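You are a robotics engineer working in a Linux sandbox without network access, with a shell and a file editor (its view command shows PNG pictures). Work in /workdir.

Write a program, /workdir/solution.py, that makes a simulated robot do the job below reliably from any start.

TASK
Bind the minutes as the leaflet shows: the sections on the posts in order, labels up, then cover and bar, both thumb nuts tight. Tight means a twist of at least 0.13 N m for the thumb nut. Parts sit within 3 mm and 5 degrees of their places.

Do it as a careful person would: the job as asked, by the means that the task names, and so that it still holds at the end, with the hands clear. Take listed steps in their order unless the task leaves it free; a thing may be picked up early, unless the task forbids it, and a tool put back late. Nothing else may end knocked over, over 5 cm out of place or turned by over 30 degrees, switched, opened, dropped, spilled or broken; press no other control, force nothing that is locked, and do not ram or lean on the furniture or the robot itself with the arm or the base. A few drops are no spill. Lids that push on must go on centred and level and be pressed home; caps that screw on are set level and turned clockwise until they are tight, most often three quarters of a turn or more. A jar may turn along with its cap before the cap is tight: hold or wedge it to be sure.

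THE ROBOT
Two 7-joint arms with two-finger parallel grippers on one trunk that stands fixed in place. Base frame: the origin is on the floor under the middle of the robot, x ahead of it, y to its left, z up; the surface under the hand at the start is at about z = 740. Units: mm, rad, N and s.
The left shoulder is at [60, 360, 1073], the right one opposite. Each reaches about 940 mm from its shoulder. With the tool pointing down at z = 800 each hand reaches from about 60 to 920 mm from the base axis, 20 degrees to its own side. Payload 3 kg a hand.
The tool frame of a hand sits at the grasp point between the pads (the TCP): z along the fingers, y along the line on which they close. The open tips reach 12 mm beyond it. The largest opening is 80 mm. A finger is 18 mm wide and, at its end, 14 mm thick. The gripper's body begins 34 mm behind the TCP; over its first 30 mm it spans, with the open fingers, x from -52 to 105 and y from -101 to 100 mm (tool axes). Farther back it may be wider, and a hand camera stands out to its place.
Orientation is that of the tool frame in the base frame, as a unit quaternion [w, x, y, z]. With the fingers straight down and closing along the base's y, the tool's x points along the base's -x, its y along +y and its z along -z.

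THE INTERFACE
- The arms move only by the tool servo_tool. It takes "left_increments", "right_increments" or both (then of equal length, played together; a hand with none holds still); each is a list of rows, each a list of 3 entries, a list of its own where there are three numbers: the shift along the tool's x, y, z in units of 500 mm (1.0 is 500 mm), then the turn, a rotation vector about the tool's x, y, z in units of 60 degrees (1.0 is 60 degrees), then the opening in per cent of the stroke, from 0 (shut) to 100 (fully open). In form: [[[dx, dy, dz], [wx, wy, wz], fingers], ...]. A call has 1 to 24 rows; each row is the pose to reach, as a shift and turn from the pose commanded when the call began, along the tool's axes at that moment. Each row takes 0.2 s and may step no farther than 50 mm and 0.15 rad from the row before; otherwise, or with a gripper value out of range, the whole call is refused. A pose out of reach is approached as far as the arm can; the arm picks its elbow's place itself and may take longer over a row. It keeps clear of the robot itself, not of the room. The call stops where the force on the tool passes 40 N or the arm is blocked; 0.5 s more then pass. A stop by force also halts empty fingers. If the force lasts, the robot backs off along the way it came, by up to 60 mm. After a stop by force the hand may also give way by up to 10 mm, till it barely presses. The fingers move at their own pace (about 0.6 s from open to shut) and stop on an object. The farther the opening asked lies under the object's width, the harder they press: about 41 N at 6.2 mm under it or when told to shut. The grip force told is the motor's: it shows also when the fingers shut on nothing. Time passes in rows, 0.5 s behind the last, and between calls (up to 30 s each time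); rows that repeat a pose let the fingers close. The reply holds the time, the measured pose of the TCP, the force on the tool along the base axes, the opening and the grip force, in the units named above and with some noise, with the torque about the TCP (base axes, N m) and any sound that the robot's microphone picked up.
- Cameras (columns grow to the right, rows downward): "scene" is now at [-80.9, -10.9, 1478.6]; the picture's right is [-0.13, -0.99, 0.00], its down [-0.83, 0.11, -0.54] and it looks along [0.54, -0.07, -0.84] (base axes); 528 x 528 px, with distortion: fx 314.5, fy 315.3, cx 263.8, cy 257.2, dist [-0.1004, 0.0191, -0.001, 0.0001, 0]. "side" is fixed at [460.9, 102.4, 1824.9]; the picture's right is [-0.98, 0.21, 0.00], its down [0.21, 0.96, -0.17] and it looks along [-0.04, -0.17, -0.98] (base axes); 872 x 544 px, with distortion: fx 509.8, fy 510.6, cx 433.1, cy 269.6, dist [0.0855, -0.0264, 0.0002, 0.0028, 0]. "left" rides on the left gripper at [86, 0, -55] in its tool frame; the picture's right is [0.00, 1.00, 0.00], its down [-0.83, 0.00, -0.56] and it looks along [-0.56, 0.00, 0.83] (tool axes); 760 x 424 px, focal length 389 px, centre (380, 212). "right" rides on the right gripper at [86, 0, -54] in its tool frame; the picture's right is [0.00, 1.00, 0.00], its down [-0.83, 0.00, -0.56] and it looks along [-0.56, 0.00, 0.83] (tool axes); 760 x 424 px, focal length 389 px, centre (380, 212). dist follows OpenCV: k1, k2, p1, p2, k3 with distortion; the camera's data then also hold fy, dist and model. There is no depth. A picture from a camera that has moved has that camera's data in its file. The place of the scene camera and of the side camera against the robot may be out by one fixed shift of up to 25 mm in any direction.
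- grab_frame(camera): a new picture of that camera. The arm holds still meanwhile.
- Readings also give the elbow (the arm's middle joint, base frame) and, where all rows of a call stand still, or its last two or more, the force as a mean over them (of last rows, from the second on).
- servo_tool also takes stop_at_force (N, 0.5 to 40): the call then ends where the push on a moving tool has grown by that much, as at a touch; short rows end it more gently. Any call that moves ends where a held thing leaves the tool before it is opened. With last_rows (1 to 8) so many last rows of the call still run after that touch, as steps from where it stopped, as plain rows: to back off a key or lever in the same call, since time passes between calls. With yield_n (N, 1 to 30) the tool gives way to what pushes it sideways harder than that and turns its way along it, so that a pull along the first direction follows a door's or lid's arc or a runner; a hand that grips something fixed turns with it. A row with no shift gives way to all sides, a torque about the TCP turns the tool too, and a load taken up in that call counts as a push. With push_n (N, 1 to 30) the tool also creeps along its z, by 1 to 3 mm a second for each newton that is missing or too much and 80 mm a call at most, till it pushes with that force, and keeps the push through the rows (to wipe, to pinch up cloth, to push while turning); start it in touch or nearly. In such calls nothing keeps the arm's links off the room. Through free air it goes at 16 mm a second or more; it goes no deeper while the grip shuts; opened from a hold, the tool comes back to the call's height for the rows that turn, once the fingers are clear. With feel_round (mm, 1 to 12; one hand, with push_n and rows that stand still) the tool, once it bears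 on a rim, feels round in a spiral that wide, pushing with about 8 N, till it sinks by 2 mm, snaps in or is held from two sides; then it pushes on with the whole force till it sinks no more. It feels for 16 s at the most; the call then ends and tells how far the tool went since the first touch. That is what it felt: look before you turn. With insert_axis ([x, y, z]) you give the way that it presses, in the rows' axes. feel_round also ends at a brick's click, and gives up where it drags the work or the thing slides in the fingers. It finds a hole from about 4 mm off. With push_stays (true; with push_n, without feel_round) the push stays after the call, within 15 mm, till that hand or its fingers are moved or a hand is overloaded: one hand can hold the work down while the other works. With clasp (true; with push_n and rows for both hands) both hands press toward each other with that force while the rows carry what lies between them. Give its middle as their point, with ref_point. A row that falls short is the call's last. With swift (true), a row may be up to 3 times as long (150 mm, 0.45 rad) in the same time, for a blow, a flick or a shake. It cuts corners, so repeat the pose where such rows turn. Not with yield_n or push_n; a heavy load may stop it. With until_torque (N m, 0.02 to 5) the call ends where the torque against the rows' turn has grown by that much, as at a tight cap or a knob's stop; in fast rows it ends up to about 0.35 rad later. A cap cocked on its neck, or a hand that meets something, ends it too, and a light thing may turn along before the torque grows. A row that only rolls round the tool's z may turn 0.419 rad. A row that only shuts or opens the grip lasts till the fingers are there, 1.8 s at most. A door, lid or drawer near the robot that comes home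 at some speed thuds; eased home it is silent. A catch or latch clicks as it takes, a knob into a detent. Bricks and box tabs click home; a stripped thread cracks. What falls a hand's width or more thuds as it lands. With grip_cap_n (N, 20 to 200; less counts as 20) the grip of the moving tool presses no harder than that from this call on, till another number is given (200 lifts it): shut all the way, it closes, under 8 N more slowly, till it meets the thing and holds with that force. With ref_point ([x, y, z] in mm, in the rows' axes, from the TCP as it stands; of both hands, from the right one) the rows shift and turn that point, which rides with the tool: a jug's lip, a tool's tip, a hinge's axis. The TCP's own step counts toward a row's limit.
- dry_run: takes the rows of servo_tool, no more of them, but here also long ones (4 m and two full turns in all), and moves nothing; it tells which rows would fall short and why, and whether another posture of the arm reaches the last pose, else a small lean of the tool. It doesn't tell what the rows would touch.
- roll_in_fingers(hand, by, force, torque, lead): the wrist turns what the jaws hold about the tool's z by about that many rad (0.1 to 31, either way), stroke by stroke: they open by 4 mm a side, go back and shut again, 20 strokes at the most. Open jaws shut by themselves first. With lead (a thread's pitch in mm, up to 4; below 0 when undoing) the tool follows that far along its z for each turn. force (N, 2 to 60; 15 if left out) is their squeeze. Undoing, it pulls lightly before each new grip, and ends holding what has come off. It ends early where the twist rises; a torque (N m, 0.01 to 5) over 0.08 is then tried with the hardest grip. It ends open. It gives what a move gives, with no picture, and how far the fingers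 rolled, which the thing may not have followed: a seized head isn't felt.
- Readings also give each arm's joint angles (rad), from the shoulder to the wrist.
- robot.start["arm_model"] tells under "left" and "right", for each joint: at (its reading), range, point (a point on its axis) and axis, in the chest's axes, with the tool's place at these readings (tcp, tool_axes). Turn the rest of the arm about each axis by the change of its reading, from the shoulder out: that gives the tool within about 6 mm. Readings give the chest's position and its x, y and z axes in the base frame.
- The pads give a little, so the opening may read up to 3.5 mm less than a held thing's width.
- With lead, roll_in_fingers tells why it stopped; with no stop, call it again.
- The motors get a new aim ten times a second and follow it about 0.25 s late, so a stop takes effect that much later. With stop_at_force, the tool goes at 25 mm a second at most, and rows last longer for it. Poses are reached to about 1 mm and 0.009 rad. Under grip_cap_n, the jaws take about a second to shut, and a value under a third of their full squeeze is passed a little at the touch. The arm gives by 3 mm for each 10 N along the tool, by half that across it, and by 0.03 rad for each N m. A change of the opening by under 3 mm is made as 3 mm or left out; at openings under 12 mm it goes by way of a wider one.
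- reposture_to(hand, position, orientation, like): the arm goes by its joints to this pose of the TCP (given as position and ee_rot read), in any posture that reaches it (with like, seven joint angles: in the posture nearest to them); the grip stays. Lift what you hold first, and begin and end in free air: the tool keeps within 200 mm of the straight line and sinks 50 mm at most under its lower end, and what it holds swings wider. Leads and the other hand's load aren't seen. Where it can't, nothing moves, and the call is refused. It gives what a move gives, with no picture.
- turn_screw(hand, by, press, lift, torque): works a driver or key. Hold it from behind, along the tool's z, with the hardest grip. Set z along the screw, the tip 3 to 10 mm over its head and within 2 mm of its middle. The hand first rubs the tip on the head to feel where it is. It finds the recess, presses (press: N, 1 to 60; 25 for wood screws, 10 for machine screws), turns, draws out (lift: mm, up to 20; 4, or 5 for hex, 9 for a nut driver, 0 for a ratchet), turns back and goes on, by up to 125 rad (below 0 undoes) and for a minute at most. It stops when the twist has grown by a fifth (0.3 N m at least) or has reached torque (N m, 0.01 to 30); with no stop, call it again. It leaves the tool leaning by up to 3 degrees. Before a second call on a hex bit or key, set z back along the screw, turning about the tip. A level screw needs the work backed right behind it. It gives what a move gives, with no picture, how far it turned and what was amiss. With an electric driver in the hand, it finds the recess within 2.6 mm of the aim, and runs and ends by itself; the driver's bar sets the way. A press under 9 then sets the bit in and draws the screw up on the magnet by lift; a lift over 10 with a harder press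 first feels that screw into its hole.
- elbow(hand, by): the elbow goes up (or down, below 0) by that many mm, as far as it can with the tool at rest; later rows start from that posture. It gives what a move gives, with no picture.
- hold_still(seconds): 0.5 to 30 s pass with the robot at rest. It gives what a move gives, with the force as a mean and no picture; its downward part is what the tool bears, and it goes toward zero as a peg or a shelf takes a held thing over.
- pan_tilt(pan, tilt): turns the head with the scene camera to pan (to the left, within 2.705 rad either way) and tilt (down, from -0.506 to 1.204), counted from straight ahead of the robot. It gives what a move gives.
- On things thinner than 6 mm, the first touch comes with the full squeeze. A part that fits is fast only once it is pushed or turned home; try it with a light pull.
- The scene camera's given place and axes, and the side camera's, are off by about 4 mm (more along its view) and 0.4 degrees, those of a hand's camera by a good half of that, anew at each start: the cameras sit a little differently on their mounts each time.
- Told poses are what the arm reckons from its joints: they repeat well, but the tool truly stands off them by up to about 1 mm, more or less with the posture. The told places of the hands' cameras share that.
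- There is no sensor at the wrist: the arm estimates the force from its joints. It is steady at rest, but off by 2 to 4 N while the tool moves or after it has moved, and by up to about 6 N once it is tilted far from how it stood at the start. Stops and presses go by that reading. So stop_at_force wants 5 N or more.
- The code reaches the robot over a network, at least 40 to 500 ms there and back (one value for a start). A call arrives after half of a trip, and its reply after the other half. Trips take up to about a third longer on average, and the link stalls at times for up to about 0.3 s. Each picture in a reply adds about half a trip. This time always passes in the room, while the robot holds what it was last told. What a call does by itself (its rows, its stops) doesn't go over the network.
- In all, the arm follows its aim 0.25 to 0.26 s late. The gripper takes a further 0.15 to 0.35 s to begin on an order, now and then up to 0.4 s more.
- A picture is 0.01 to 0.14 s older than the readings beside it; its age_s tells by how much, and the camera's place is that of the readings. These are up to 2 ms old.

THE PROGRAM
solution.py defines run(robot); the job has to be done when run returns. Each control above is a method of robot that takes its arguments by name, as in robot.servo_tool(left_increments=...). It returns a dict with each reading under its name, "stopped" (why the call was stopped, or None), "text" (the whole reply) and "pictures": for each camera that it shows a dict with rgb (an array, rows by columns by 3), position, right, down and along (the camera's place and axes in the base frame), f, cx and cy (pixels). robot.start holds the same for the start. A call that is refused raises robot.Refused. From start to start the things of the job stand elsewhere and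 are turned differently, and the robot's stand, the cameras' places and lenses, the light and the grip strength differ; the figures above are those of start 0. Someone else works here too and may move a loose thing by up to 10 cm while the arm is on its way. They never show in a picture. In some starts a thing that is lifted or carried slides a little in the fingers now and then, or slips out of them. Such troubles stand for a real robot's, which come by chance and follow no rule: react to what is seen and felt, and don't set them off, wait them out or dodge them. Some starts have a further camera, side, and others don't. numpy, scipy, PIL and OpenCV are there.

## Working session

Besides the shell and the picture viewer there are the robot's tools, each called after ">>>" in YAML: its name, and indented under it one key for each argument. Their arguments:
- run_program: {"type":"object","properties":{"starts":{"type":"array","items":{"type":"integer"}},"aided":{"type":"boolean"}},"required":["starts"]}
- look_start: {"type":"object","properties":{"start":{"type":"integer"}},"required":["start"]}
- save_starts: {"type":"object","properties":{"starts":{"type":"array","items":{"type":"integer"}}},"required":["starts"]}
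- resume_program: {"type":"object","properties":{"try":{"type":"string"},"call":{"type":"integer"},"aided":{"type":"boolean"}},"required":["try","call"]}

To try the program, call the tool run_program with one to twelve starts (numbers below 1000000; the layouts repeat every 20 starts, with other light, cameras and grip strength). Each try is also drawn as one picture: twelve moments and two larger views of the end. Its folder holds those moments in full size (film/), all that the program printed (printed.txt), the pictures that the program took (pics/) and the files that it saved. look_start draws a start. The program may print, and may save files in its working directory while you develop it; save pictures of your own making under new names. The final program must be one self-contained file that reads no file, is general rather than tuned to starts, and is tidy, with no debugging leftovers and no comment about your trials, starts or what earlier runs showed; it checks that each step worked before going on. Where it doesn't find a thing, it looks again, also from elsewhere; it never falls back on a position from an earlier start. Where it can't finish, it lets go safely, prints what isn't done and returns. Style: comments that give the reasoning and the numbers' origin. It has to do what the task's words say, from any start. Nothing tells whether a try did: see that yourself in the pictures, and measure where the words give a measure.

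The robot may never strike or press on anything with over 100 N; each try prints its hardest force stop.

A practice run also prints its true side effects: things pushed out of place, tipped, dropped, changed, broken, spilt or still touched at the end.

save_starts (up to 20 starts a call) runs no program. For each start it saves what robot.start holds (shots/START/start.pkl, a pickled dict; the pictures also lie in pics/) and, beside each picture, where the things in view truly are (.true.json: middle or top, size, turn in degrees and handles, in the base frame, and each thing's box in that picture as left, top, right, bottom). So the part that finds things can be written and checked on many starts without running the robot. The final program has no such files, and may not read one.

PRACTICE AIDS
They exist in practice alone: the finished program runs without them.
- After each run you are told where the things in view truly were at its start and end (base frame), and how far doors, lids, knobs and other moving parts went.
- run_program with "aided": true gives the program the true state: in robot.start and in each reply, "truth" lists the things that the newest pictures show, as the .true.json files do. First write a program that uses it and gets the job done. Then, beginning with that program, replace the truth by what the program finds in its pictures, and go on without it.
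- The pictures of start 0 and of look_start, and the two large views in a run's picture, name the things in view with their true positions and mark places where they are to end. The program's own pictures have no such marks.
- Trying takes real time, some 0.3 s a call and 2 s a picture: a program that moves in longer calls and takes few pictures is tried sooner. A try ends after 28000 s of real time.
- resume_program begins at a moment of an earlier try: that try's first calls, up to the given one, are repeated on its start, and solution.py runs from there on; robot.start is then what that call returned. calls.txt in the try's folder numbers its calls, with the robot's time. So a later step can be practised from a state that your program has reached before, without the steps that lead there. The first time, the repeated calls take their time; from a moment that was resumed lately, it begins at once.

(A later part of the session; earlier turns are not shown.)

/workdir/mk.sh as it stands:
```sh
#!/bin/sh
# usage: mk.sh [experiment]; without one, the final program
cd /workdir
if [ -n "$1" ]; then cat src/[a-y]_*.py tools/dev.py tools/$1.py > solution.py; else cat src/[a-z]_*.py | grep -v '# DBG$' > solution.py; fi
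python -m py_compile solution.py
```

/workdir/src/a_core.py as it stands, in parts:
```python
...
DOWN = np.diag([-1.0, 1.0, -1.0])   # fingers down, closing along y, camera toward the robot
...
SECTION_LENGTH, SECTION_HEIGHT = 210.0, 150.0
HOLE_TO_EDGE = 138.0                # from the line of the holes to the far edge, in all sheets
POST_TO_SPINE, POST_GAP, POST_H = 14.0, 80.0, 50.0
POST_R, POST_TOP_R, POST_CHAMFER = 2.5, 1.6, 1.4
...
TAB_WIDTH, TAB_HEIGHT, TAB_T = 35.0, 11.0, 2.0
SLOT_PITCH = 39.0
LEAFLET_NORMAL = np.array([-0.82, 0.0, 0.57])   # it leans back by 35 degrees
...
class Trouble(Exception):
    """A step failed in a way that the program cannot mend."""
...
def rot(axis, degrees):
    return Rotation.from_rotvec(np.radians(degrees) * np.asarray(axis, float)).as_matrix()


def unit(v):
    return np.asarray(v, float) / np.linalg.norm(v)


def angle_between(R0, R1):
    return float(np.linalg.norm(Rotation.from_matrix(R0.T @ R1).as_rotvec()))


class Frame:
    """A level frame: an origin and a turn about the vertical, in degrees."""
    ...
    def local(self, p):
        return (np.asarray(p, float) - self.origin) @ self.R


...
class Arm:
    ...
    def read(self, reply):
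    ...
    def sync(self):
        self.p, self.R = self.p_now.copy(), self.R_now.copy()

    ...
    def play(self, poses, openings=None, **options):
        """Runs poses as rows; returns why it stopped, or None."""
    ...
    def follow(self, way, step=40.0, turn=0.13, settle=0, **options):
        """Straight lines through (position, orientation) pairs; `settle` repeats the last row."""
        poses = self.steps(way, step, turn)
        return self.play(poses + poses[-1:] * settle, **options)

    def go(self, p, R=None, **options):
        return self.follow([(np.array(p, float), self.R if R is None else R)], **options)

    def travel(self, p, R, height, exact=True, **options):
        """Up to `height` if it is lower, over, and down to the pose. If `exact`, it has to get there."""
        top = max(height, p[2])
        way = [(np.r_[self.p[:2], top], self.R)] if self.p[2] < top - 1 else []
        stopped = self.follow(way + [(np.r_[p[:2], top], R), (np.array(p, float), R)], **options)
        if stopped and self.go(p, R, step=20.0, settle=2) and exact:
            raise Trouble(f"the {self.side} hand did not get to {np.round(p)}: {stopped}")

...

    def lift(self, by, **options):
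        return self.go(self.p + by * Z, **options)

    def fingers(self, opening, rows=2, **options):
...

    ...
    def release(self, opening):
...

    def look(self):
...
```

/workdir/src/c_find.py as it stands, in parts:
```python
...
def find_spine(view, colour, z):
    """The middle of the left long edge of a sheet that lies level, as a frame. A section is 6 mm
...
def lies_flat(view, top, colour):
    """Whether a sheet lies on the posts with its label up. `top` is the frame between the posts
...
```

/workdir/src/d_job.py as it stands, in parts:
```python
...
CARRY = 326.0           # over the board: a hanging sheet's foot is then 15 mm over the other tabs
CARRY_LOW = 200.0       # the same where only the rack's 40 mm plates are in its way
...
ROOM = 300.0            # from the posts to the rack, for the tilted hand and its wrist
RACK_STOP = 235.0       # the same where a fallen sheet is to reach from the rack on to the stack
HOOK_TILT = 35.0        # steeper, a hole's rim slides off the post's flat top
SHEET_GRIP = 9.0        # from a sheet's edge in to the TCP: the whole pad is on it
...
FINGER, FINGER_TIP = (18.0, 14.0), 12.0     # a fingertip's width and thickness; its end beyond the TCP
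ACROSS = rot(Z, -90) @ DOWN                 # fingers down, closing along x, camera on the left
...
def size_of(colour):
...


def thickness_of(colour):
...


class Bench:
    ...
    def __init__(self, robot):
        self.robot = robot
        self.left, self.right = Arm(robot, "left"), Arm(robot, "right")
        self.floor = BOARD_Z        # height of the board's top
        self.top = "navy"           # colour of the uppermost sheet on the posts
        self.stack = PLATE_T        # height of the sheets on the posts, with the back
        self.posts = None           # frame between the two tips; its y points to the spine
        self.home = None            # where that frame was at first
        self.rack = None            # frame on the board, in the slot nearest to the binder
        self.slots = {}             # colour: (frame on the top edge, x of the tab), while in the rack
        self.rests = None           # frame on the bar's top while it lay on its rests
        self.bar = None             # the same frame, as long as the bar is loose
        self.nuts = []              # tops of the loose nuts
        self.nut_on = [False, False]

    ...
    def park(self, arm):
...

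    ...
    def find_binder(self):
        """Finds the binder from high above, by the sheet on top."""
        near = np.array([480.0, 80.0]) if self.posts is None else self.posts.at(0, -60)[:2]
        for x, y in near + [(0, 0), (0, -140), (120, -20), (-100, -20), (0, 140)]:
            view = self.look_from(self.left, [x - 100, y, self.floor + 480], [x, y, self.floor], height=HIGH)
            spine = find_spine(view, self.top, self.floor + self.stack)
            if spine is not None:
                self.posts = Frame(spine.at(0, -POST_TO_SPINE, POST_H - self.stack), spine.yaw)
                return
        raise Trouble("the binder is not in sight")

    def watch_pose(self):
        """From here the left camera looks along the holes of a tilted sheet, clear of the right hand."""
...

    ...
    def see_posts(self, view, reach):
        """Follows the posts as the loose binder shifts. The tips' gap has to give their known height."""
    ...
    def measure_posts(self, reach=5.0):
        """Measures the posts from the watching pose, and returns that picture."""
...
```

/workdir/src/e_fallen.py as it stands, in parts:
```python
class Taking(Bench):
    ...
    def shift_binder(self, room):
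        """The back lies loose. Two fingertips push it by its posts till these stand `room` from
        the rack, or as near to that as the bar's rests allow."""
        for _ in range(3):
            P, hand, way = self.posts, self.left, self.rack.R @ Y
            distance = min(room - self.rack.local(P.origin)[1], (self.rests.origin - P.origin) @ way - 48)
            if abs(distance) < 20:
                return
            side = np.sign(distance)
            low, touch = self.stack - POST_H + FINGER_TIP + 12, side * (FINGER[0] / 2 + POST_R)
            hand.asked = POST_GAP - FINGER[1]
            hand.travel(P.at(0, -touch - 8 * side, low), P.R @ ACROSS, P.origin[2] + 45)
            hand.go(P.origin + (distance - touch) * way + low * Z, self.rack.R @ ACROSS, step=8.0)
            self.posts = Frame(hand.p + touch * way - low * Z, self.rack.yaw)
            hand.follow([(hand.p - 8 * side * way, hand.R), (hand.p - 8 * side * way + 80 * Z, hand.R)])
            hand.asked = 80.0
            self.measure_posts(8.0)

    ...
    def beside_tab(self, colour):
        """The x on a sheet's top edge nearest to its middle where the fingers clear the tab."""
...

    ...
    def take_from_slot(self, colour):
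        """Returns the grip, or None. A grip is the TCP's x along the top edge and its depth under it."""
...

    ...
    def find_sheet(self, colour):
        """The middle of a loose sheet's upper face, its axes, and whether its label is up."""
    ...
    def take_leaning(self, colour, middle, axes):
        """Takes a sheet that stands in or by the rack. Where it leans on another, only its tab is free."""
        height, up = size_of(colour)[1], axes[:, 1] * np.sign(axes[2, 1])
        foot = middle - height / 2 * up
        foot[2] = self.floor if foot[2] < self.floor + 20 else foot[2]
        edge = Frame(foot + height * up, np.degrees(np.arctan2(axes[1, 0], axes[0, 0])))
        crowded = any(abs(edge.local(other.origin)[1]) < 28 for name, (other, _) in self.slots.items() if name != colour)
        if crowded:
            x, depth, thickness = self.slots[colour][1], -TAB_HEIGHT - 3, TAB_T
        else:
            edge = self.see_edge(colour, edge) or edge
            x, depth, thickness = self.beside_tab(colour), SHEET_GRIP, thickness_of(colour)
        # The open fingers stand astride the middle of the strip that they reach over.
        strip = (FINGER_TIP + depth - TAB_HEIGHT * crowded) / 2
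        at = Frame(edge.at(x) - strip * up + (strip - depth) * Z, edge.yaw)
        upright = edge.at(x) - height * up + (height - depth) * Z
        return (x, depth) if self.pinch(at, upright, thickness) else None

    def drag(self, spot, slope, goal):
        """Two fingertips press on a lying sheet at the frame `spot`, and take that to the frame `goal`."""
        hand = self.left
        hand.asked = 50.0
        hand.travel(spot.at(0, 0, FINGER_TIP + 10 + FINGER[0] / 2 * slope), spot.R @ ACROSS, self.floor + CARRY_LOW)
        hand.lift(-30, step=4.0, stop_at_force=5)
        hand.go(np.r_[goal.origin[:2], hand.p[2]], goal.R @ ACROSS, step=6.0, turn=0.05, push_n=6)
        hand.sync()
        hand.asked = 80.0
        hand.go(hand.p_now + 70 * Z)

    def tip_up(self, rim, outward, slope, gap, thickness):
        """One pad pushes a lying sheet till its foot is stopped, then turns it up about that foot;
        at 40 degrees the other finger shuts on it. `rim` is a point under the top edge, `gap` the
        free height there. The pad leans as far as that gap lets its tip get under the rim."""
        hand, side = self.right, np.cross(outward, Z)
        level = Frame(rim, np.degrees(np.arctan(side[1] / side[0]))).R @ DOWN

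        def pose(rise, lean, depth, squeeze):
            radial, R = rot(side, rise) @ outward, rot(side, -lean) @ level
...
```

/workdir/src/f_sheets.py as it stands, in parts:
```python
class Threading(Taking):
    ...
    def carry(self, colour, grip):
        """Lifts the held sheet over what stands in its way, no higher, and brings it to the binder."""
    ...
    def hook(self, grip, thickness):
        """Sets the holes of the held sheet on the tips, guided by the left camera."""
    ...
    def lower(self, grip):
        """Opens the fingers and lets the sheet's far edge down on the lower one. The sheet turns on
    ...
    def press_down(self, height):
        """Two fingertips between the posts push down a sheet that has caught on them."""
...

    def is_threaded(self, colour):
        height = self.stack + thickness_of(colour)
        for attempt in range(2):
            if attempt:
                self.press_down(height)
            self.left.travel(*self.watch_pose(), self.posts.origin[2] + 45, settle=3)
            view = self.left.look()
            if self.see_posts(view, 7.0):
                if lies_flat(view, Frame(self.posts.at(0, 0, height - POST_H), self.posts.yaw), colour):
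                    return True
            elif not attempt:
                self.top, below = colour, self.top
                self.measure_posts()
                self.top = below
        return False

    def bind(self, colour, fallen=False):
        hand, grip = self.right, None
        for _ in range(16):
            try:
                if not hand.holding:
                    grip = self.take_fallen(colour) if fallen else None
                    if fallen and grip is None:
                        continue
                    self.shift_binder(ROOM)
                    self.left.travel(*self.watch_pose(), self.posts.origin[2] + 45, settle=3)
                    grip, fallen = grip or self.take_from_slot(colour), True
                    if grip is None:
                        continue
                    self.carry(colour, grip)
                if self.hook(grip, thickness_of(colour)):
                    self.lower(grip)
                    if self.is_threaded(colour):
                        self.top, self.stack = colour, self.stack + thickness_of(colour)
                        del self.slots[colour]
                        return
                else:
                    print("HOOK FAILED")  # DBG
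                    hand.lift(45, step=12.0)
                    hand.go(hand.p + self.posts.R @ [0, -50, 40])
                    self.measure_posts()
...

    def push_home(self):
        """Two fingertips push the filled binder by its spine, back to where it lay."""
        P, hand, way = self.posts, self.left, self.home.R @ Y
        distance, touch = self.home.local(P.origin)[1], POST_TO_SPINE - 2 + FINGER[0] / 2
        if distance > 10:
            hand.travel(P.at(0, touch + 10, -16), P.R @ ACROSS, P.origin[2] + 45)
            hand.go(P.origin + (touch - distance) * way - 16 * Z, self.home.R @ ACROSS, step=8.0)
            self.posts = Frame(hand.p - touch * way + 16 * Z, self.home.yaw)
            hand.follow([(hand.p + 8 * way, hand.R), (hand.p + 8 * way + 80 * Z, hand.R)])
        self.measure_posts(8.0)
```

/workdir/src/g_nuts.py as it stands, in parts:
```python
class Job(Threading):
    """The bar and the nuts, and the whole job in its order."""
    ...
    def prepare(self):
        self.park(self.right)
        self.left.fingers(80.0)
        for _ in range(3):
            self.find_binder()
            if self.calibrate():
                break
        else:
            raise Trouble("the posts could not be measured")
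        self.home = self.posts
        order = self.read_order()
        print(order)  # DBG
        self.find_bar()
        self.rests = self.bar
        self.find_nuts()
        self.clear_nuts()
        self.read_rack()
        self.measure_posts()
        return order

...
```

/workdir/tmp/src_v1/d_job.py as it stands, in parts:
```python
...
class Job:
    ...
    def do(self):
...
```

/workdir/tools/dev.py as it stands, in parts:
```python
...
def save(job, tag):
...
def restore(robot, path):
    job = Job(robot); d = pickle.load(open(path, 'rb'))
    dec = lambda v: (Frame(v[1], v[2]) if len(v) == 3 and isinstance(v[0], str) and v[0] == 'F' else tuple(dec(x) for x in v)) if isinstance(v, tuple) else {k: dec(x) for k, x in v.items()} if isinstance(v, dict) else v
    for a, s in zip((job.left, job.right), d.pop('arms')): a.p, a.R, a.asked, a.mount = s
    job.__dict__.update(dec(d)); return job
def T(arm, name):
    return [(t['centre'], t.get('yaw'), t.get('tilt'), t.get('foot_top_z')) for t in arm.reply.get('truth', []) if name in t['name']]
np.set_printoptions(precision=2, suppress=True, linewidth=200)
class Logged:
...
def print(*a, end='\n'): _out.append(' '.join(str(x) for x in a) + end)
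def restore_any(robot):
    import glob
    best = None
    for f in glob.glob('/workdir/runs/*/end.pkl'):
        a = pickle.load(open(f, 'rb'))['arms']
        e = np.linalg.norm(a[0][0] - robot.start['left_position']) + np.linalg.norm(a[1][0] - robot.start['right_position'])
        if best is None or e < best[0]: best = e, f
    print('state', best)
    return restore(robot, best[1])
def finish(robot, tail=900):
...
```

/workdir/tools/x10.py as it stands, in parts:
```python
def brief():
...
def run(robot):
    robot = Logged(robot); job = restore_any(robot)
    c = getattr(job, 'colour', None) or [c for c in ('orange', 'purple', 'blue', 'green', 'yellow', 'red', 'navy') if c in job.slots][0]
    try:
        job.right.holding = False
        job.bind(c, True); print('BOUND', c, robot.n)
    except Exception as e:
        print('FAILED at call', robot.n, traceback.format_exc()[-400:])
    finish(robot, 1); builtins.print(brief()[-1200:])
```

```bash
cd /workdir && python - <<'E'
p='/workdir/src/e_fallen.py'; s=open(p).read()
a=s.index("    def tip_up(")
s=s[:a]+'''    def tip_up(self, rim, outward, slope, gap, thickness, push):
        """One pad pushes a lying sheet, by `push` at most, till its foot is stopped. Then it turns
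        the sheet up about that foot, and at 40 degrees the fingers shut. `rim` is a point under the
        top edge; the pad leans as far as the `gap` there lets its tip get under the rim."""
        hand, side = self.right, np.cross(outward, Z)
        level = rot(Z, np.degrees(np.arctan(side[1] / side[0]))) @ DOWN
        first_lean = np.degrees(np.arcsin(min(gap / 2 / FINGER[1], 0.5)))
        first_depth = min(gap / 2 if gap < FINGER[1] else gap - FINGER[1] / 2, 10.0)

        def pose(rise, squeeze):
            # Friction has to carry the rim till the pad is a ramp under it; so long it is squeezed.
            lean = np.interp(rise, (5, 22), (first_lean, 35))
            depth = np.interp(rise, (15, 30), (first_depth, 15))
            radial, R = rot(side, slope + rise) @ outward, rot(side, -lean) @ level
            at = rim + SECTION_HEIGHT * (radial - rot(side, slope) @ outward) - squeeze * (rise < 20) * radial
            at += thickness * np.sin(np.radians(rise)) * outward
            return at + (depth - FINGER_TIP) * R[:, 2] - 40 * rot(side, -lean) @ outward, R
        hand.asked = 80.0
        start, R = pose(0, 0.0)
        hand.travel(start + 8 * outward + 8 * Z, R, self.floor + CARRY, settle=2)
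        hand.lift(-9, step=3.0, settle=2)
        print("down", hand.p_now - start, hand.force, first_lean, first_depth)  # DBG
        over = max(hand.p_now[2] - start[2], 0.0) * Z           # off what the fingertip has met
        hand.go(start + 8 * outward + over, settle=2)
        stopped = hand.go(start - push * outward + over, step=2.0, stop_at_force=8)
        print("touch", stopped and stopped[:30], hand.p_now - start, hand.force)  # DBG
        rim = rim + over + ((hand.p_now - start) @ outward) * outward
        hand.follow([pose(rise, 1.2) for rise in (0, 0, 0, 2, 5, 10, 15, 22, max(40 - slope, 30))], step=3.0, turn=0.03)
        held = hand.grip(thickness)
        print("tipped", hand.opening, hand.force)  # DBG
        if not held:
            hand.release(80.0)
        hand.go(np.r_[(hand.p + 10 * outward)[:2], max(self.floor + CARRY_LOW, hand.p[2] + 60)], step=12.0)
        hand.go(hand.p, level)
        return held

    def take_lying(self, colour, middle, axes, label_up):
        """Returns the grip on a lying sheet, or None after a step toward it. Its top edge has to
        overhang something. On the stack it needs a stop for its foot, too: the posts if it has
        fallen on its back, the rack if on its label."""
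        P, rack, height, thickness = self.posts, self.rack, size_of(colour)[1], thickness_of(colour)
        sheet, out = Frame(middle, yaw_of(axes)), axes[:, 1] * (-1 if label_up else 1)
        foot, rim = (middle + way * height / 2 * out - thickness * axes[:, 2] for way in (-1, 1))
        on_rack = rack.local(foot)[1] < RACK_FACE and foot[2] > self.floor + RACK_HEIGHT - 15 and not label_up
        if label_up and P.local(foot)[1] < -HOLE_TO_EDGE and rack.local(P.origin)[1] > CLOSE + 20:
            return self.shift_binder(CLOSE)                     # so that the stack gets under its foot
        if on_rack:
            front = [rack.local(edge.origin)[1] for name, (edge, _) in self.slots.items()
                     if name != colour and edge.origin[2] < middle[2] + 10]
            goal = rack.at(0, max(front, default=RACK_FACE) + 40 - height / 2)
        else:
            goal = P.at(0, -POST_R - 3 - height / 2 if label_up else RACK_FACE - NEAR + height / 2)
        x, y, _ = Frame(goal, P.yaw).local(middle)
        print("off", on_rack, np.round([x, y, sheet.yaw - P.yaw], 1))  # DBG
        if abs(x) > 20 or abs(y) > 10 or abs(sheet.yaw - P.yaw) > 4:
            return self.drag(sheet, abs(out[2]), Frame(goal, P.yaw))
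        if on_rack:
            gap, push = RACK_HEIGHT, 3.0
        elif not label_up and abs(rack.local(P.origin)[1] - NEAR) > 20:
            return self.shift_binder(NEAR)
        else:
            # The stack's known height tells the rim's better than the pictures do.
            rim[2] = self.floor + self.stack * (1 if label_up else height / (-HOLE_TO_EDGE - P.local(foot)[1]))
            gap, push = rim[2] - self.floor - (0 if label_up else self.stack), 40.0
        if label_up:
            self.shift_binder(ROOM)
            self.left.travel(*self.watch_pose(), self.floor + CARRY_LOW)
        else:
            self.park(self.left)
        x = self.beside_tab(colour)
        if not self.tip_up(rim + x * axes[:, 0] * [1, 1, 0], unit(out * [1, 1, 0]), np.degrees(np.arcsin(out[2])), gap, thickness, push):
            return None
        if not label_up:
            self.right.travel(rack.at(x, 25, CARRY), rack.R @ DOWN, self.floor + CARRY)     # out of the left hand's way
        return x, SHEET_GRIP
'''
s=s.replace("edge = Frame(foot + height * up, np.degrees(np.arctan2(axes[1, 0], axes[0, 0])))","edge = Frame(foot + height * up, yaw_of(axes))\n        self.park(self.left)")
s=s.replace("self.rack.R @ ACROSS, step=8.0)\n            self.posts = Frame(hand.p + touch","self.rack.R @ ACROSS, step=8.0)\n            self.posts = Frame(hand.p + touch")
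open(p,'w').write(s)

p='/workdir/src/a_core.py'; s=open(p).read()
s=s.replace("SLOT_PITCH = 39.0","SLOT_PITCH, RACK_FACE, RACK_HEIGHT = 39.0, 8.0, 40.0       # the face counts from its first slot")
s=s.replace("def angle_between(",'''def yaw_of(axes):
    return float(np.degrees(np.arctan2(axes[1, 0], axes[0, 0])))


def angle_between(''')
s=s.replace("    def lift(self, by,",'''    def raise_elbow(self):
        self.read(self.robot.elbow(hand=self.side, by=150))
        self.sync()

    def lift(self, by,''')
open(p,'w').write(s)

p='/workdir/src/d_job.py'; s=open(p).read()
s=s.replace("RACK_STOP = 235.0       # the same where a fallen sheet is to reach from the rack on to the stack\n","NEAR, CLOSE = 235.0, 200.0      # the same, so that a fallen sheet reaches from the rack on to the stack\n")
s=s.replace('''        near = np.array([480.0, 80.0]) if''','''        self.park(self.right)
        near = np.array([480.0, 80.0]) if''')
s=s.replace('''            spine = find_spine(view, self.top, self.floor + self.stack)
            if spine is not None:
                self.posts = Frame(spine.at(0, -POST_TO_SPINE, POST_H - self.stack), spine.yaw)
                return
''','''            for colour in self.tops:
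                spine = find_spine(view, colour, self.floor + self.stack)
                if spine is not None:
                    self.posts = Frame(spine.at(0, -POST_TO_SPINE, POST_H - self.stack), spine.yaw)
                    return
''')
s=s.replace('''self.top = "navy"           # colour of the uppermost sheet on the posts''','''self.tops = ["navy"]        # colour of the uppermost sheet on the posts; two while in doubt''')
open(p,'w').write(s)

p='/workdir/src/g_nuts.py'; s=open(p).read()
s=s.replace('''        self.park(self.right)
        self.left.fingers(80.0)''','''        self.left.fingers(80.0)''')
open(p,'w').write(s)

p='/workdir/src/f_sheets.py'; s=open(p).read()
a=s.index("    def is_threaded("); b=s.index("    def push_home")
s=s[:a]+'''    def is_threaded(self, colour):
        height = self.stack + thickness_of(colour)
        for attempt in range(2):
            if attempt:
                self.press_down(height)
            try:
                view = self.measure_posts(7.0)
            except Trouble:                     # the sheet may lie over their tips
                return False
            if lies_flat(view, Frame(self.posts.at(0, 0, height - POST_H), self.posts.yaw), colour):
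                return True
        return False

    def thread(self, colour, grip):
        """Takes the held sheet to the posts and threads it. Returns whether it lies on them."""
        hand = self.right
        for _ in range(5):
            self.carry(colour, grip)
            if self.hook(grip, thickness_of(colour)):
                self.lower(grip)
                self.tops = [self.tops[0], colour]
                return self.is_threaded(colour)
            print("HOOK FAILED")  # DBG
            hand.lift(45, step=12.0)
            hand.go(hand.p + self.posts.R @ [0, -30, 40])
            self.measure_posts()
        raise Trouble(f"the holes of the {colour} sheet did not meet the posts")

    def get_ready(self):
        """With a low elbow, the wrist of the tilted hand would come down on the standing sections."""
        self.shift_binder(ROOM)
        self.measure_posts()
        self.right.raise_elbow()

    def mend(self, colour):
        """One step with a sheet that is not where it should be. Returns whether it is on the posts."""
        self.right.release(max(self.right.opening, 22.0))
        self.park(self.right)
        middle, axes, label_up = self.find_sheet(colour)
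        print("label up", label_up)  # DBG
        self.left.travel(*self.watch_pose(), self.floor + 260, settle=3)
        self.see_posts(self.left.look(), 12.0)
        threaded = self.posts.at(0, size_of(colour)[1] / 2 - HOLE_TO_EDGE, self.stack + thickness_of(colour) - POST_H)
        if label_up and np.linalg.norm(middle - threaded) < 4 and axes[2, 2] > 0.999:
            return True
        grip = self.take_lying(colour, middle, axes, label_up) if axes[2, 2] > 0.6 else self.take_leaning(colour, middle, axes)
        if grip is None:
            return False
        self.get_ready()
        return self.thread(colour, grip)

    def bind(self, colour, first=0):
        for attempt in range(first, 14):
            try:
                if attempt:
                    done = self.mend(colour)
                else:
                    self.get_ready()
                    grip = self.take_from_slot(colour)
                    done = grip is not None and self.thread(colour, grip)
            except Dropped:
                print("DROPPED")  # DBG
                continue
            if done:
                self.tops, self.stack = [colour], self.stack + thickness_of(colour)
                del self.slots[colour]
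                return
        raise Trouble(f"the {colour} sheet did not go on the posts")

'''+s[b:]
open(p,'w').write(s)

p='/workdir/tools/dev.py'; s=open(p).read()
s=s.replace("job.__dict__.update(dec(d)); return job","job.__dict__.update(dec(d))\n    if hasattr(job, 'top'): job.tops = [job.top]\n    return job")
open(p,'w').write(s)
E
sed -i 's/job.bind(c, True)/job.bind(c, 1)/' tools/x10.py; ./mk.sh x10
```

```text
(no output)
```

>>> resume_program:
  try: "031_start106"
  call: 52
  aided: true

```text
start 106: the program ran to its end; ended at 184 s after 55 calls; force stops 0; side effects: none; picture: runs/040_start106/film.png
truly, at the start (base frame, mm): orange section middle [458.0, -318.0, 829.0], turned 31.0 degrees; purple section middle [458.0, -435.0, 829.0], turned 31.0 degrees; blue section middle [458.0, -240.0, 829.0], turned 30.0 degrees; green section middle [458.0, -357.0, 829.0], turned 30.0 degrees; yellow section middle [458.0, -279.0, 829.0], turned 29.0 degrees; red section middle [458.0, -396.0, 829.0], turned 29.0 degrees; binder cover middle [458.0, -474.0, 825.0], turned -45.0 degrees; clamp bar middle [468.0, 110.0, 763.0], turned -90.0 degrees; thumb nut middle [573.0, 180.0, 756.0], turned -161.0 degrees; thumb nut middle [557.0, 43.0, 756.0], turned -68.0 degrees; binder back middle [473.0, -80.0, 774.0], turned -90.0 degrees; white plug middle [635.0, -654.0, 747.0], turned -90.0 degrees; binding board middle [438.0, -100.0, 764.0], turned -90.0 degrees; white lead middle [544.0, -690.0, 743.0]; loudspeaker middle [763.0, -650.0, 816.0], turned -90.0 degrees; binder leaflet middle [741.0, 5.0, 873.0], turned -92.0 degrees
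truly, at the end (base frame, mm): orange section middle [473.0, 3.0, 755.0], turned -90.0 degrees; purple section middle [458.0, -435.0, 829.0], turned 42.0 degrees; blue section middle [458.0, -240.0, 829.0], turned 41.0 degrees; green section middle [458.0, -357.0, 829.0], turned 40.0 degrees; yellow section middle [458.0, -279.0, 829.0], turned 40.0 degrees; red section middle [458.0, -396.0, 829.0], turned 39.0 degrees; binder cover middle [458.0, -474.0, 825.0], turned -38.0 degrees; clamp bar middle [468.0, 110.0, 763.0], turned -90.0 degrees; thumb nut middle [470.0, 211.0, 756.0], turned -69.0 degrees; binder back middle [473.0, 9.0, 774.0], turned -90.0 degrees; binding board middle [438.0, -100.0, 764.0], turned -90.0 degrees; binder leaflet middle [741.0, 5.0, 873.0], turned -92.0 degrees


sheet 3 [ 21.75 117.12   7.58] [ 1.    0.01 -0.  ] [ 0.   -0.03  1.  ] 0.89
label up True
off False [   4.6 -102.3    0.8]
sheet 3 [ 15.92 217.96   8.16] [ 1.   -0.02  0.  ] [-0.    0.02  1.  ] 0.71
sheet 4 [ 15.8  217.86   8.06] [ 1.   -0.03  0.01] [-0.01  0.02  1.  ] 0.75
label up True
off False [-1.3 -1.6 -1.3]
touch  13  [ 1.14 13.59  2.87] [ 0.3  0.8 -0.7]
tipped 4.8 [-1.5  1.   0.3]
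BOUND orange 55
```

>>> resume_program:
  try: "031_start102"
  call: 168
  aided: true

```text
start 102: the program ran to its end; ended at 369 s after 38 calls; force stops 0; side effects: none; picture: runs/041_start102/film.png
truly, at the start (base frame, mm): orange section middle [558.0, -268.0, 829.0], turned 49.0 degrees; purple section middle [558.0, -385.0, 829.0], turned 48.0 degrees; blue section middle [558.0, -190.0, 829.0], turned 47.0 degrees; green section middle [558.0, -307.0, 829.0], turned 46.0 degrees; yellow section middle [558.0, -229.0, 829.0], turned 45.0 degrees; red section middle [558.0, -346.0, 829.0], turned 44.0 degrees; binder cover middle [558.0, -424.0, 825.0], turned -59.0 degrees; clamp bar middle [568.0, 160.0, 763.0], turned -90.0 degrees; thumb nut middle [470.0, 301.0, 756.0], turned -37.0 degrees; thumb nut middle [466.0, 233.0, 756.0], turned -8.0 degrees; binder back middle [573.0, -30.0, 774.0], turned -90.0 degrees; binder leaflet middle [859.0, -99.0, 873.0], turned -101.0 degrees; binding board middle [538.0, -50.0, 764.0], turned -90.0 degrees
truly, at the end (base frame, mm): orange section middle [573.0, 46.0, 755.0], turned -90.0 degrees; purple section middle [573.0, 46.0, 760.0], turned -90.0 degrees; blue section middle [573.0, 46.0, 765.0], turned -90.0 degrees; green section middle [574.0, 46.0, 770.0], turned -90.0 degrees; yellow section middle [573.0, 46.0, 775.0], turned -90.0 degrees; red section middle [573.0, 46.0, 780.0], turned -90.0 degrees; binder cover middle [573.0, 53.0, 784.0], turned -90.0 degrees; clamp bar middle [568.0, 160.0, 763.0], turned -90.0 degrees; thumb nut middle [470.0, 301.0, 756.0], turned -37.0 degrees; thumb nut middle [466.0, 233.0, 756.0], turned -8.0 degrees; binder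 back middle [573.0, 52.0, 774.0], turned -90.0 degrees; binding board middle [538.0, -50.0, 764.0], turned -90.0 degrees; binder leaflet middle [859.0, -99.0, 873.0], turned -101.0 degrees


sheet 3 [   1.63 -127.81   73.56] [1.   0.01 0.01] [ 0.01 -1.    0.09] 0.58
sheet 4 [   1.46 -127.95   73.71] [1.   0.01 0.01] [ 0.01 -1.    0.09] 0.59
label up True
edge [0.1 3.5 0. ] 0.43
BOUND navy 38
```

>>> resume_program:
  try: "031_start100"
  call: 83
  aided: true

```text
start 100: the program ran to its end; ended at 325 s after 99 calls; force stops 3, the hardest at 62 N; side effects: none; picture: runs/042_start100/film.png
truly, at the start (base frame, mm): orange section middle [408.0, -268.0, 829.0], turned 41.0 degrees; purple section middle [408.0, -385.0, 829.0], turned 40.0 degrees; blue section middle [408.0, -190.0, 829.0], turned 40.0 degrees; green section middle [408.0, -307.0, 829.0], turned 39.0 degrees; yellow section middle [408.0, -229.0, 829.0], turned 38.0 degrees; red section middle [408.0, -346.0, 829.0], turned 38.0 degrees; binder cover middle [408.0, -424.0, 825.0], turned -52.0 degrees; clamp bar middle [418.0, 160.0, 763.0], turned -90.0 degrees; thumb nut middle [484.0, 328.0, 756.0], turned 1.0 degrees; thumb nut middle [319.0, 235.0, 756.0], turned 61.0 degrees; binder leaflet middle [715.0, -41.0, 873.0], turned -79.0 degrees; binder back middle [423.0, -30.0, 774.0], turned -90.0 degrees; binding board middle [388.0, -50.0, 764.0], turned -90.0 degrees; white lead middle [494.0, -640.0, 743.0]; white plug middle [585.0, -604.0, 747.0], turned -90.0 degrees; white plug middle [585.0, -676.0, 747.0], turned -90.0 degrees
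truly, at the end (base frame, mm): orange section middle [423.0, 53.0, 755.0], turned -90.0 degrees; purple section middle [423.0, 53.0, 760.0], turned -90.0 degrees; blue section middle [422.0, 53.0, 765.0], turned -90.0 degrees; green section middle [408.0, -307.0, 829.0], turned 53.0 degrees; yellow section middle [408.0, -229.0, 829.0], turned 52.0 degrees; red section middle [408.0, -346.0, 829.0], turned 52.0 degrees; binder cover middle [408.0, -424.0, 825.0], turned -23.0 degrees; clamp bar middle [418.0, 160.0, 763.0], turned -90.0 degrees; thumb nut middle [484.0, 328.0, 756.0], turned 1.0 degrees; thumb nut middle [319.0, 235.0, 756.0], turned 61.0 degrees; binder back middle [422.0, 59.0, 774.0], turned -90.0 degrees; binding board middle [388.0, -50.0, 764.0], turned -90.0 degrees; binder leaflet middle [715.0, -41.0, 873.0], turned -79.0 degrees


sheet 3 [11.62 86.91 28.78] [ 1.   -0.01 -0.08] [0.08 0.17 0.98] 0.93
label up True
off False [  -1.9 -129.8   -0.4]
sheet 3 [12.14 89.31 29.1 ] [ 1.   -0.01 -0.05] [0.05 0.16 0.99] 0.93
label up True
off False [  -1.3 -128.6   -0.2]
sheet 3 [12.51 90.36 29.16] [ 1.   -0.01 -0.05] [0.05 0.16 0.99] 0.92
label up True
off False [  -1.2 -128.5   -0.2]
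sheet 3 [12.97 91.81 14.04] [ 1.   -0.    0.02] [-0.02 -0.09  1.  ] 0.92
label up True
off False [  -0.6 -131.3    0.1]
sheet 3 [ 14.6  222.96  19.77] [ 1.   -0.02  0.03] [-0.03  0.02  1.  ] 0.7
sheet 4 [ 14.88 223.15  19.88] [ 1.   -0.02  0.02] [-0.02  0.03  1.  ] 0.69
label up True
off False [ 0.4  0.5 -0.8]
touch  12  [-0.32  9.88 -0.24] [-0.4  0.2 -0.3]
tipped 4.7 [-2.1 -0.2 -0.3]
BOUND blue 99
```

```bash
cd /workdir && grep '!!' runs/042_start100/out.txt | cut -c1-140 | head -12; python - <<'E'
p='/workdir/src/e_fallen.py'; s=open(p).read()
s=s.replace("P.local(foot)[1] < -HOLE_TO_EDGE and","P.local(foot)[1] < 10 - HOLE_TO_EDGE and")
s=s.replace("step=6.0, turn=0.05, push_n=6)","step=5.0, turn=0.05, push_n=6, stop_at_force=18)")
s=s.replace("self.rack.R @ ACROSS, step=8.0)\n            self.posts","self.rack.R @ ACROSS, step=8.0)\n            self.posts")
open(p,'w').write(s)
E
cat > tools/x9.py <<'E'
def run(robot):
    robot = Logged(robot); job = Job(robot)
    rng = np.random.default_rng(int(np.sum(robot.start['pictures']['left']['rgb'].astype(np.int64))) % 2**31)
    hand = job.right; play = hand.play; st = dict(y=None); lines = []
    def play2(poses, openings=None, **o):
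        if st['y'] is not None and hand.holding:
            for n, (p, R) in enumerate(poses):
                tilt = np.degrees(angle_between(R, job.rack.R @ DOWN))
                if job.rack.local(p)[1] + tilt > st['y']:
                    lines.append(f"\n{st['c']} y{job.rack.local(p)[1]:.0f} t{tilt:.0f}"); st['y'] = None
                    m = min(len(poses), n + 4); hand.holding = False
                    play(poses[:m], [0.] * n + [20.] * (m - n))
                    save(job, 'drop_' + st['c']); lines.append(f'@{robot.n}')
                    raise Dropped
        return play(poses, openings, **o)
    hand.play = play2
    fs = job.find_sheet
    def find_sheet(colour):
        m, A, up = fs(colour); l = job.rack.local(m)
        lines.append(f"{'U' if up else 'D'}({l[1]:.0f},{l[2]:.0f},{np.degrees(np.arctan2(-A[1, 2], A[2, 2])):.0f})")
        return m, A, up
    job.find_sheet = find_sheet
    try:
        for i, colour in enumerate(job.prepare() + ['navy']):
            y0 = job.rack.local(job.slots[colour][0].origin)[1]
            st['c'] = job.colour = colour; st['y'] = rng.uniform(y0 + 5, 10 if y0 < -20 and rng.uniform() < .5 else 215) - 20 * (i != 2)
            st['y'] = max(st['y'], y0 + 4)
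            job.bind(colour); lines.append('ok')
    except Exception as e:
        lines.append(f'FAILED {robot.n} ' + traceback.format_exc()[-150:])
    save(job, 'end')
    finish(robot, 1); builtins.print(' '.join(lines), ''.join(_out).count('HOOK FAILED'), 'hook fails')
E
sed -i "s#glob.glob('/workdir/runs/\*/end.pkl')#glob.glob('/workdir/runs/*/end.pkl') + glob.glob('/workdir/runs/*/drop_*.pkl')#" tools/dev.py; ./mk.sh x9
```

```text
!! 12 drag stopped in row 4 (left hand): the force on the tool changed by as much as was asked; the c []
!! 26 drag stopped in row 4 (left hand): the force on the tool changed by as much as was asked; the c []
!! 40 drag stopped in row 4 (left hand): the force on the tool changed by as much as was asked; the c []
!! 54 drag stopped in row 5 (left hand): the force on the tool changed by as much as was asked; the c []
!! 65 look_from stopped in row 4 (left hand): the force on the tool passed its limit at 62 N (the readings []
!! 66 look_from stopped in row 3 (left hand): the force on the tool passed its limit at 54 N (the readings []
!! 76 tip_up stopped in row 12 (right hand): the force on the tool changed by as much as was asked; the []
!! 81 tip_up stopped in row 5 (right hand): the force on the tool passed its limit at 40 N (the reading []
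```

>>> run_program:
  starts: [115,116,118,119,126,127]
  aided: true

```text
start 115: the program crashed; ended at 68 s after 41 calls; force stops 0; side effects: none; picture: runs/043_start115/film.png
truly, at the start (base frame, mm): orange section middle [608.0, -168.0, 829.0], turned 44.0 degrees; purple section middle [608.0, -285.0, 829.0], turned 43.0 degrees; blue section middle [608.0, -90.0, 829.0], turned 42.0 degrees; green section middle [608.0, -207.0, 829.0], turned 42.0 degrees; yellow section middle [608.0, -129.0, 829.0], turned 41.0 degrees; red section middle [608.0, -246.0, 829.0], turned 40.0 degrees; binder cover middle [608.0, -324.0, 825.0], turned -55.0 degrees; clamp bar middle [618.0, 260.0, 763.0], turned -90.0 degrees; thumb nut middle [605.0, 342.0, 756.0], turned 69.0 degrees; thumb nut middle [525.0, 402.0, 756.0], turned 100.0 degrees; binder leaflet middle [906.0, 130.0, 873.0], turned -89.0 degrees; binder back middle [623.0, 70.0, 774.0], turned -90.0 degrees; binding board middle [588.0, 50.0, 764.0], turned -90.0 degrees; white lead middle [694.0, -540.0, 743.0]; white plug middle [785.0, -504.0, 747.0], turned -90.0 degrees
truly, at the end (base frame, mm): orange section middle [616.0, 96.0, 755.0], turned 90.0 degrees; purple section middle [608.0, -285.0, 829.0], turned 50.0 degrees; blue section middle [608.0, -90.0, 829.0], turned 49.0 degrees; green section middle [608.0, -207.0, 829.0], turned 48.0 degrees; yellow section middle [608.0, -129.0, 829.0], turned 47.0 degrees; red section middle [608.0, -246.0, 829.0], turned 47.0 degrees; binder cover middle [608.0, -324.0, 825.0], turned -50.0 degrees; clamp bar middle [618.0, 260.0, 763.0], turned -90.0 degrees; thumb nut middle [605.0, 342.0, 756.0], turned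 69.0 degrees; thumb nut middle [525.0, 402.0, 756.0], turned 100.0 degrees; binder back middle [624.0, 148.0, 774.0], turned -90.0 degrees; binding board middle [588.0, 50.0, 764.0], turned -90.0 degrees; binder leaflet middle [906.0, 130.0, 873.0], turned -89.0 degrees
Traceback (most recent call last):
  File "solution.py", line 1523, in run
    save(job, 'end')
    ~~~~^^^^^^^^^^^^
  File "solution.py", line 1450, in save
    pickle.dump(d, open(tag + '.pkl', 'wb'))
    ~~~~~~~~~~~^^^^^^^^^^^^^^^^^^^^^^^^^^^^^
AttributeError: Can't get local object 'run.<locals>.find_sheet'

start 116: the program crashed; ended at 79 s after 41 calls; force stops 0; side effects: none; picture: runs/043_start116/film.png
truly, at the start (base frame, mm): orange section middle [458.0, -218.0, 829.0], turned 38.0 degrees; purple section middle [458.0, -335.0, 829.0], turned 38.0 degrees; blue section middle [458.0, -140.0, 829.0], turned 37.0 degrees; green section middle [458.0, -257.0, 829.0], turned 36.0 degrees; yellow section middle [458.0, -179.0, 829.0], turned 36.0 degrees; red section middle [458.0, -296.0, 829.0], turned 35.0 degrees; binder cover middle [458.0, -374.0, 825.0], turned -49.0 degrees; clamp bar middle [468.0, 210.0, 763.0], turned -90.0 degrees; thumb nut middle [422.0, 379.0, 756.0], turned 111.0 degrees; thumb nut middle [561.0, 346.0, 756.0], turned -145.0 degrees; binder leaflet middle [763.0, 39.0, 873.0], turned -83.0 degrees; binder back middle [473.0, 20.0, 774.0], turned -90.0 degrees; binding board middle [438.0, 0.0, 764.0], turned -90.0 degrees; white lead middle [544.0, -590.0, 743.0]; white plug middle [635.0, -554.0, 747.0], turned -90.0 degrees; white plug middle [635.0, -626.0, 747.0], turned -90.0 degrees
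truly, at the end (base frame, mm): orange section middle [465.0, 65.0, 755.0], turned 90.0 degrees; purple section middle [458.0, -335.0, 829.0], turned 44.0 degrees; blue section middle [458.0, -140.0, 829.0], turned 44.0 degrees; green section middle [458.0, -257.0, 829.0], turned 43.0 degrees; yellow section middle [458.0, -179.0, 829.0], turned 43.0 degrees; red section middle [458.0, -296.0, 829.0], turned 42.0 degrees; binder cover middle [458.0, -374.0, 825.0], turned -41.0 degrees; clamp bar middle [468.0, 210.0, 763.0], turned -90.0 degrees; thumb nut middle [422.0, 379.0, 756.0], turned 111.0 degrees; thumb nut middle [561.0, 346.0, 756.0], turned -145.0 degrees; binder back middle [473.0, 98.0, 774.0], turned -90.0 degrees; binding board middle [438.0, 0.0, 764.0], turned -90.0 degrees; binder leaflet middle [763.0, 39.0, 873.0], turned -83.0 degrees
Traceback (most recent call last):
  File "solution.py", line 1523, in run
    save(job, 'end')
    ~~~~^^^^^^^^^^^^
  File "solution.py", line 1450, in save
    pickle.dump(d, open(tag + '.pkl', 'wb'))
    ~~~~~~~~~~~^^^^^^^^^^^^^^^^^^^^^^^^^^^^^
AttributeError: Can't get local object 'run.<locals>.find_sheet'

start 118: the program crashed; ended at 81 s after 41 calls; force stops 0; side effects: none; picture: runs/043_start118/film.png
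truly, at the start (base frame, mm): orange section middle [458.0, -118.0, 829.0], turned 37.0 degrees; purple section middle [458.0, -235.0, 829.0], turned 36.0 degrees; blue section middle [458.0, -40.0, 829.0], turned 36.0 degrees; green section middle [458.0, -157.0, 829.0], turned 35.0 degrees; yellow section middle [458.0, -79.0, 829.0], turned 35.0 degrees; red section middle [458.0, -196.0, 829.0], turned 34.0 degrees; binder cover middle [458.0, -274.0, 825.0], turned -49.0 degrees; clamp bar middle [468.0, 310.0, 763.0], turned -90.0 degrees; thumb nut middle [452.0, 436.0, 756.0], turned -20.0 degrees; thumb nut middle [538.0, 351.0, 756.0], turned -36.0 degrees; white plug middle [635.0, -454.0, 747.0], turned -90.0 degrees; loudspeaker middle [763.0, -450.0, 816.0], turned -90.0 degrees; binder back middle [473.0, 120.0, 774.0], turned -90.0 degrees; white lead middle [544.0, -490.0, 743.0]; binder leaflet middle [741.0, 52.0, 873.0], turned -94.0 degrees; binding board middle [438.0, 100.0, 764.0], turned -90.0 degrees
truly, at the end (base frame, mm): orange section middle [463.0, 0.0, 816.0], turned 97.0 degrees; purple section middle [458.0, -235.0, 829.0], turned 41.0 degrees; blue section middle [458.0, -42.0, 830.0], turned -90.0 degrees; green section middle [458.0, -157.0, 829.0], turned 39.0 degrees; yellow section middle [458.0, -79.0, 829.0], turned -37.0 degrees; red section middle [458.0, -196.0, 829.0], turned 38.0 degrees; binder cover middle [458.0, -274.0, 825.0], turned -45.0 degrees; clamp bar middle [468.0, 310.0, 763.0], turned -90.0 degrees; thumb nut middle [452.0, 436.0, 756.0], turned -20.0 degrees; thumb nut middle [538.0, 351.0, 756.0], turned -36.0 degrees; binder back middle [473.0, 198.0, 774.0], turned -90.0 degrees; binding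 board middle [438.0, 100.0, 764.0], turned -90.0 degrees; binder leaflet middle [741.0, 52.0, 873.0], turned -94.0 degrees
Traceback (most recent call last):
  File "solution.py", line 1523, in run
    save(job, 'end')
    ~~~~^^^^^^^^^^^^
  File "solution.py", line 1450, in save
    pickle.dump(d, open(tag + '.pkl', 'wb'))
    ~~~~~~~~~~~^^^^^^^^^^^^^^^^^^^^^^^^^^^^^
AttributeError: Can't get local object 'run.<locals>.find_sheet'

start 119: the program crashed; ended at 109 s after 62 calls; force stops 0; side effects: none; picture: runs/043_start119/film.png
truly, at the start (base frame, mm): orange section middle [608.0, -218.0, 829.0], turned 40.0 degrees; purple section middle [608.0, -335.0, 829.0], turned 39.0 degrees; blue section middle [608.0, -140.0, 829.0], turned 38.0 degrees; green section middle [608.0, -257.0, 829.0], turned 38.0 degrees; yellow section middle [608.0, -179.0, 829.0], turned 37.0 degrees; red section middle [608.0, -296.0, 829.0], turned 36.0 degrees; binder cover middle [608.0, -374.0, 825.0], turned -54.0 degrees; clamp bar middle [618.0, 210.0, 763.0], turned -90.0 degrees; thumb nut middle [619.0, 128.0, 756.0], turned -55.0 degrees; thumb nut middle [564.0, 266.0, 756.0], turned 57.0 degrees; binder back middle [623.0, 20.0, 774.0], turned -90.0 degrees; binding board middle [588.0, 0.0, 764.0], turned -90.0 degrees; white lead middle [694.0, -590.0, 743.0]; white plug middle [785.0, -554.0, 747.0], turned -90.0 degrees; white plug middle [785.0, -626.0, 747.0], turned -90.0 degrees
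truly, at the end (base frame, mm): orange section middle [606.0, -151.0, 867.0], turned 90.0 degrees; purple section middle [608.0, -335.0, 829.0], turned 45.0 degrees; blue section middle [608.0, -138.0, 830.0], turned 90.0 degrees; green section middle [608.0, -257.0, 829.0], turned 44.0 degrees; yellow section middle [608.0, -181.0, 830.0], turned -90.0 degrees; red section middle [608.0, -296.0, 829.0], turned 42.0 degrees; binder cover middle [608.0, -374.0, 825.0], turned -51.0 degrees; clamp bar middle [618.0, 210.0, 763.0], turned -90.0 degrees; thumb nut middle [620.0, 310.0, 756.0], turned -54.0 degrees; thumb nut middle [564.0, 266.0, 756.0], turned 57.0 degrees; binder back middle [623.0, 95.0, 774.0], turned -90.0 degrees; binding board middle [588.0, 0.0, 764.0], turned -90.0 degrees; binder leaflet middle [910.0, -6.0, 873.0], turned -82.0 degrees
Traceback (most recent call last):
  File "solution.py", line 1523, in run
    save(job, 'end')
    ~~~~^^^^^^^^^^^^
  File "solution.py", line 1450, in save
    pickle.dump(d, open(tag + '.pkl', 'wb'))
    ~~~~~~~~~~~^^^^^^^^^^^^^^^^^^^^^^^^^^^^^
AttributeError: Can't get local object 'run.<locals>.find_sheet'

start 126: the program crashed; ended at 79 s after 52 calls; force stops 0; side effects: none; picture: runs/043_start126/film.png
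truly, at the start (base frame, mm): orange section middle [458.0, -318.0, 829.0], turned 31.0 degrees; purple section middle [458.0, -435.0, 829.0], turned 31.0 degrees; blue section middle [458.0, -240.0, 829.0], turned 30.0 degrees; green section middle [458.0, -357.0, 829.0], turned 30.0 degrees; yellow section middle [458.0, -279.0, 829.0], turned 29.0 degrees; red section middle [458.0, -396.0, 829.0], turned 29.0 degrees; binder cover middle [458.0, -474.0, 825.0], turned -45.0 degrees; clamp bar middle [468.0, 110.0, 763.0], turned -90.0 degrees; thumb nut middle [573.0, 180.0, 756.0], turned -161.0 degrees; thumb nut middle [557.0, 43.0, 756.0], turned -68.0 degrees; binder back middle [473.0, -80.0, 774.0], turned -90.0 degrees; binding board middle [438.0, -100.0, 764.0], turned -90.0 degrees; binder leaflet middle [741.0, 5.0, 873.0], turned -92.0 degrees
truly, at the end (base frame, mm): orange section middle [462.0, -80.0, 755.0], turned 90.0 degrees; purple section middle [458.0, -435.0, 829.0], turned 41.0 degrees; blue section middle [458.0, -240.0, 829.0], turned 41.0 degrees; green section middle [458.0, -357.0, 829.0], turned 40.0 degrees; yellow section middle [458.0, -279.0, 829.0], turned 39.0 degrees; red section middle [458.0, -396.0, 829.0], turned 39.0 degrees; binder cover middle [458.0, -474.0, 825.0], turned -41.0 degrees; clamp bar middle [468.0, 110.0, 763.0], turned -90.0 degrees; thumb nut middle [573.0, 180.0, 756.0], turned -161.0 degrees; thumb nut middle [468.0, 208.0, 756.0], turned -69.0 degrees; binder back middle [473.0, -2.0, 774.0], turned -90.0 degrees; binding board middle [438.0, -100.0, 764.0], turned -90.0 degrees; binder leaflet middle [741.0, 5.0, 873.0], turned -92.0 degrees
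Traceback (most recent call last):
  File "solution.py", line 1523, in run
    save(job, 'end')
    ~~~~^^^^^^^^^^^^
  File "solution.py", line 1450, in save
    pickle.dump(d, open(tag + '.pkl', 'wb'))
    ~~~~~~~~~~~^^^^^^^^^^^^^^^^^^^^^^^^^^^^^
AttributeError: Can't get local object 'run.<locals>.find_sheet'

start 127: the program crashed; ended at 149 s after 74 calls; force stops 0; side effects: none; picture: runs/043_start127/film.png
truly, at the start (base frame, mm): orange section middle [608.0, -268.0, 829.0], turned 37.0 degrees; purple section middle [608.0, -385.0, 829.0], turned 36.0 degrees; blue section middle [608.0, -190.0, 829.0], turned 36.0 degrees; green section middle [608.0, -307.0, 829.0], turned 35.0 degrees; yellow section middle [608.0, -229.0, 829.0], turned 34.0 degrees; red section middle [608.0, -346.0, 829.0], turned 34.0 degrees; binder cover middle [608.0, -424.0, 825.0], turned -49.0 degrees; clamp bar middle [618.0, 160.0, 763.0], turned -90.0 degrees; thumb nut middle [689.0, 273.0, 756.0], turned 87.0 degrees; thumb nut middle [606.0, 212.0, 756.0], turned 91.0 degrees; binder back middle [623.0, -30.0, 774.0], turned -90.0 degrees; binding board middle [588.0, -50.0, 764.0], turned -90.0 degrees; white lead middle [694.0, -640.0, 743.0]; white plug middle [785.0, -604.0, 747.0], turned -90.0 degrees; binder leaflet middle [897.0, -31.0, 873.0], turned -100.0 degrees
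truly, at the end (base frame, mm): orange section middle [617.0, 38.0, 755.0], turned 90.0 degrees; purple section middle [608.0, -385.0, 829.0], turned 44.0 degrees; blue section middle [608.0, -190.0, 829.0], turned 43.0 degrees; green section middle [608.0, -307.0, 829.0], turned 42.0 degrees; yellow section middle [608.0, -229.0, 829.0], turned 42.0 degrees; red section middle [608.0, -346.0, 829.0], turned 41.0 degrees; binder cover middle [608.0, -424.0, 825.0], turned -38.0 degrees; clamp bar middle [618.0, 160.0, 763.0], turned -90.0 degrees; thumb nut middle [689.0, 273.0, 756.0], turned 86.0 degrees; thumb nut middle [619.0, 261.0, 756.0], turned 91.0 degrees; binder back middle [622.0, 49.0, 774.0], turned -90.0 degrees; binding board middle [588.0, -50.0, 764.0], turned -90.0 degrees; binder leaflet middle [897.0, -31.0, 873.0], turned -100.0 degrees
Traceback (most recent call last):
  File "solution.py", line 1523, in run
    save(job, 'end')
    ~~~~^^^^^^^^^^^^
  File "solution.py", line 1450, in save
    pickle.dump(d, open(tag + '.pkl', 'wb'))
    ~~~~~~~~~~~^^^^^^^^^^^^^^^^^^^^^^^^^^^^^
AttributeError: Can't get local object 'run.<locals>.find_sheet'
```

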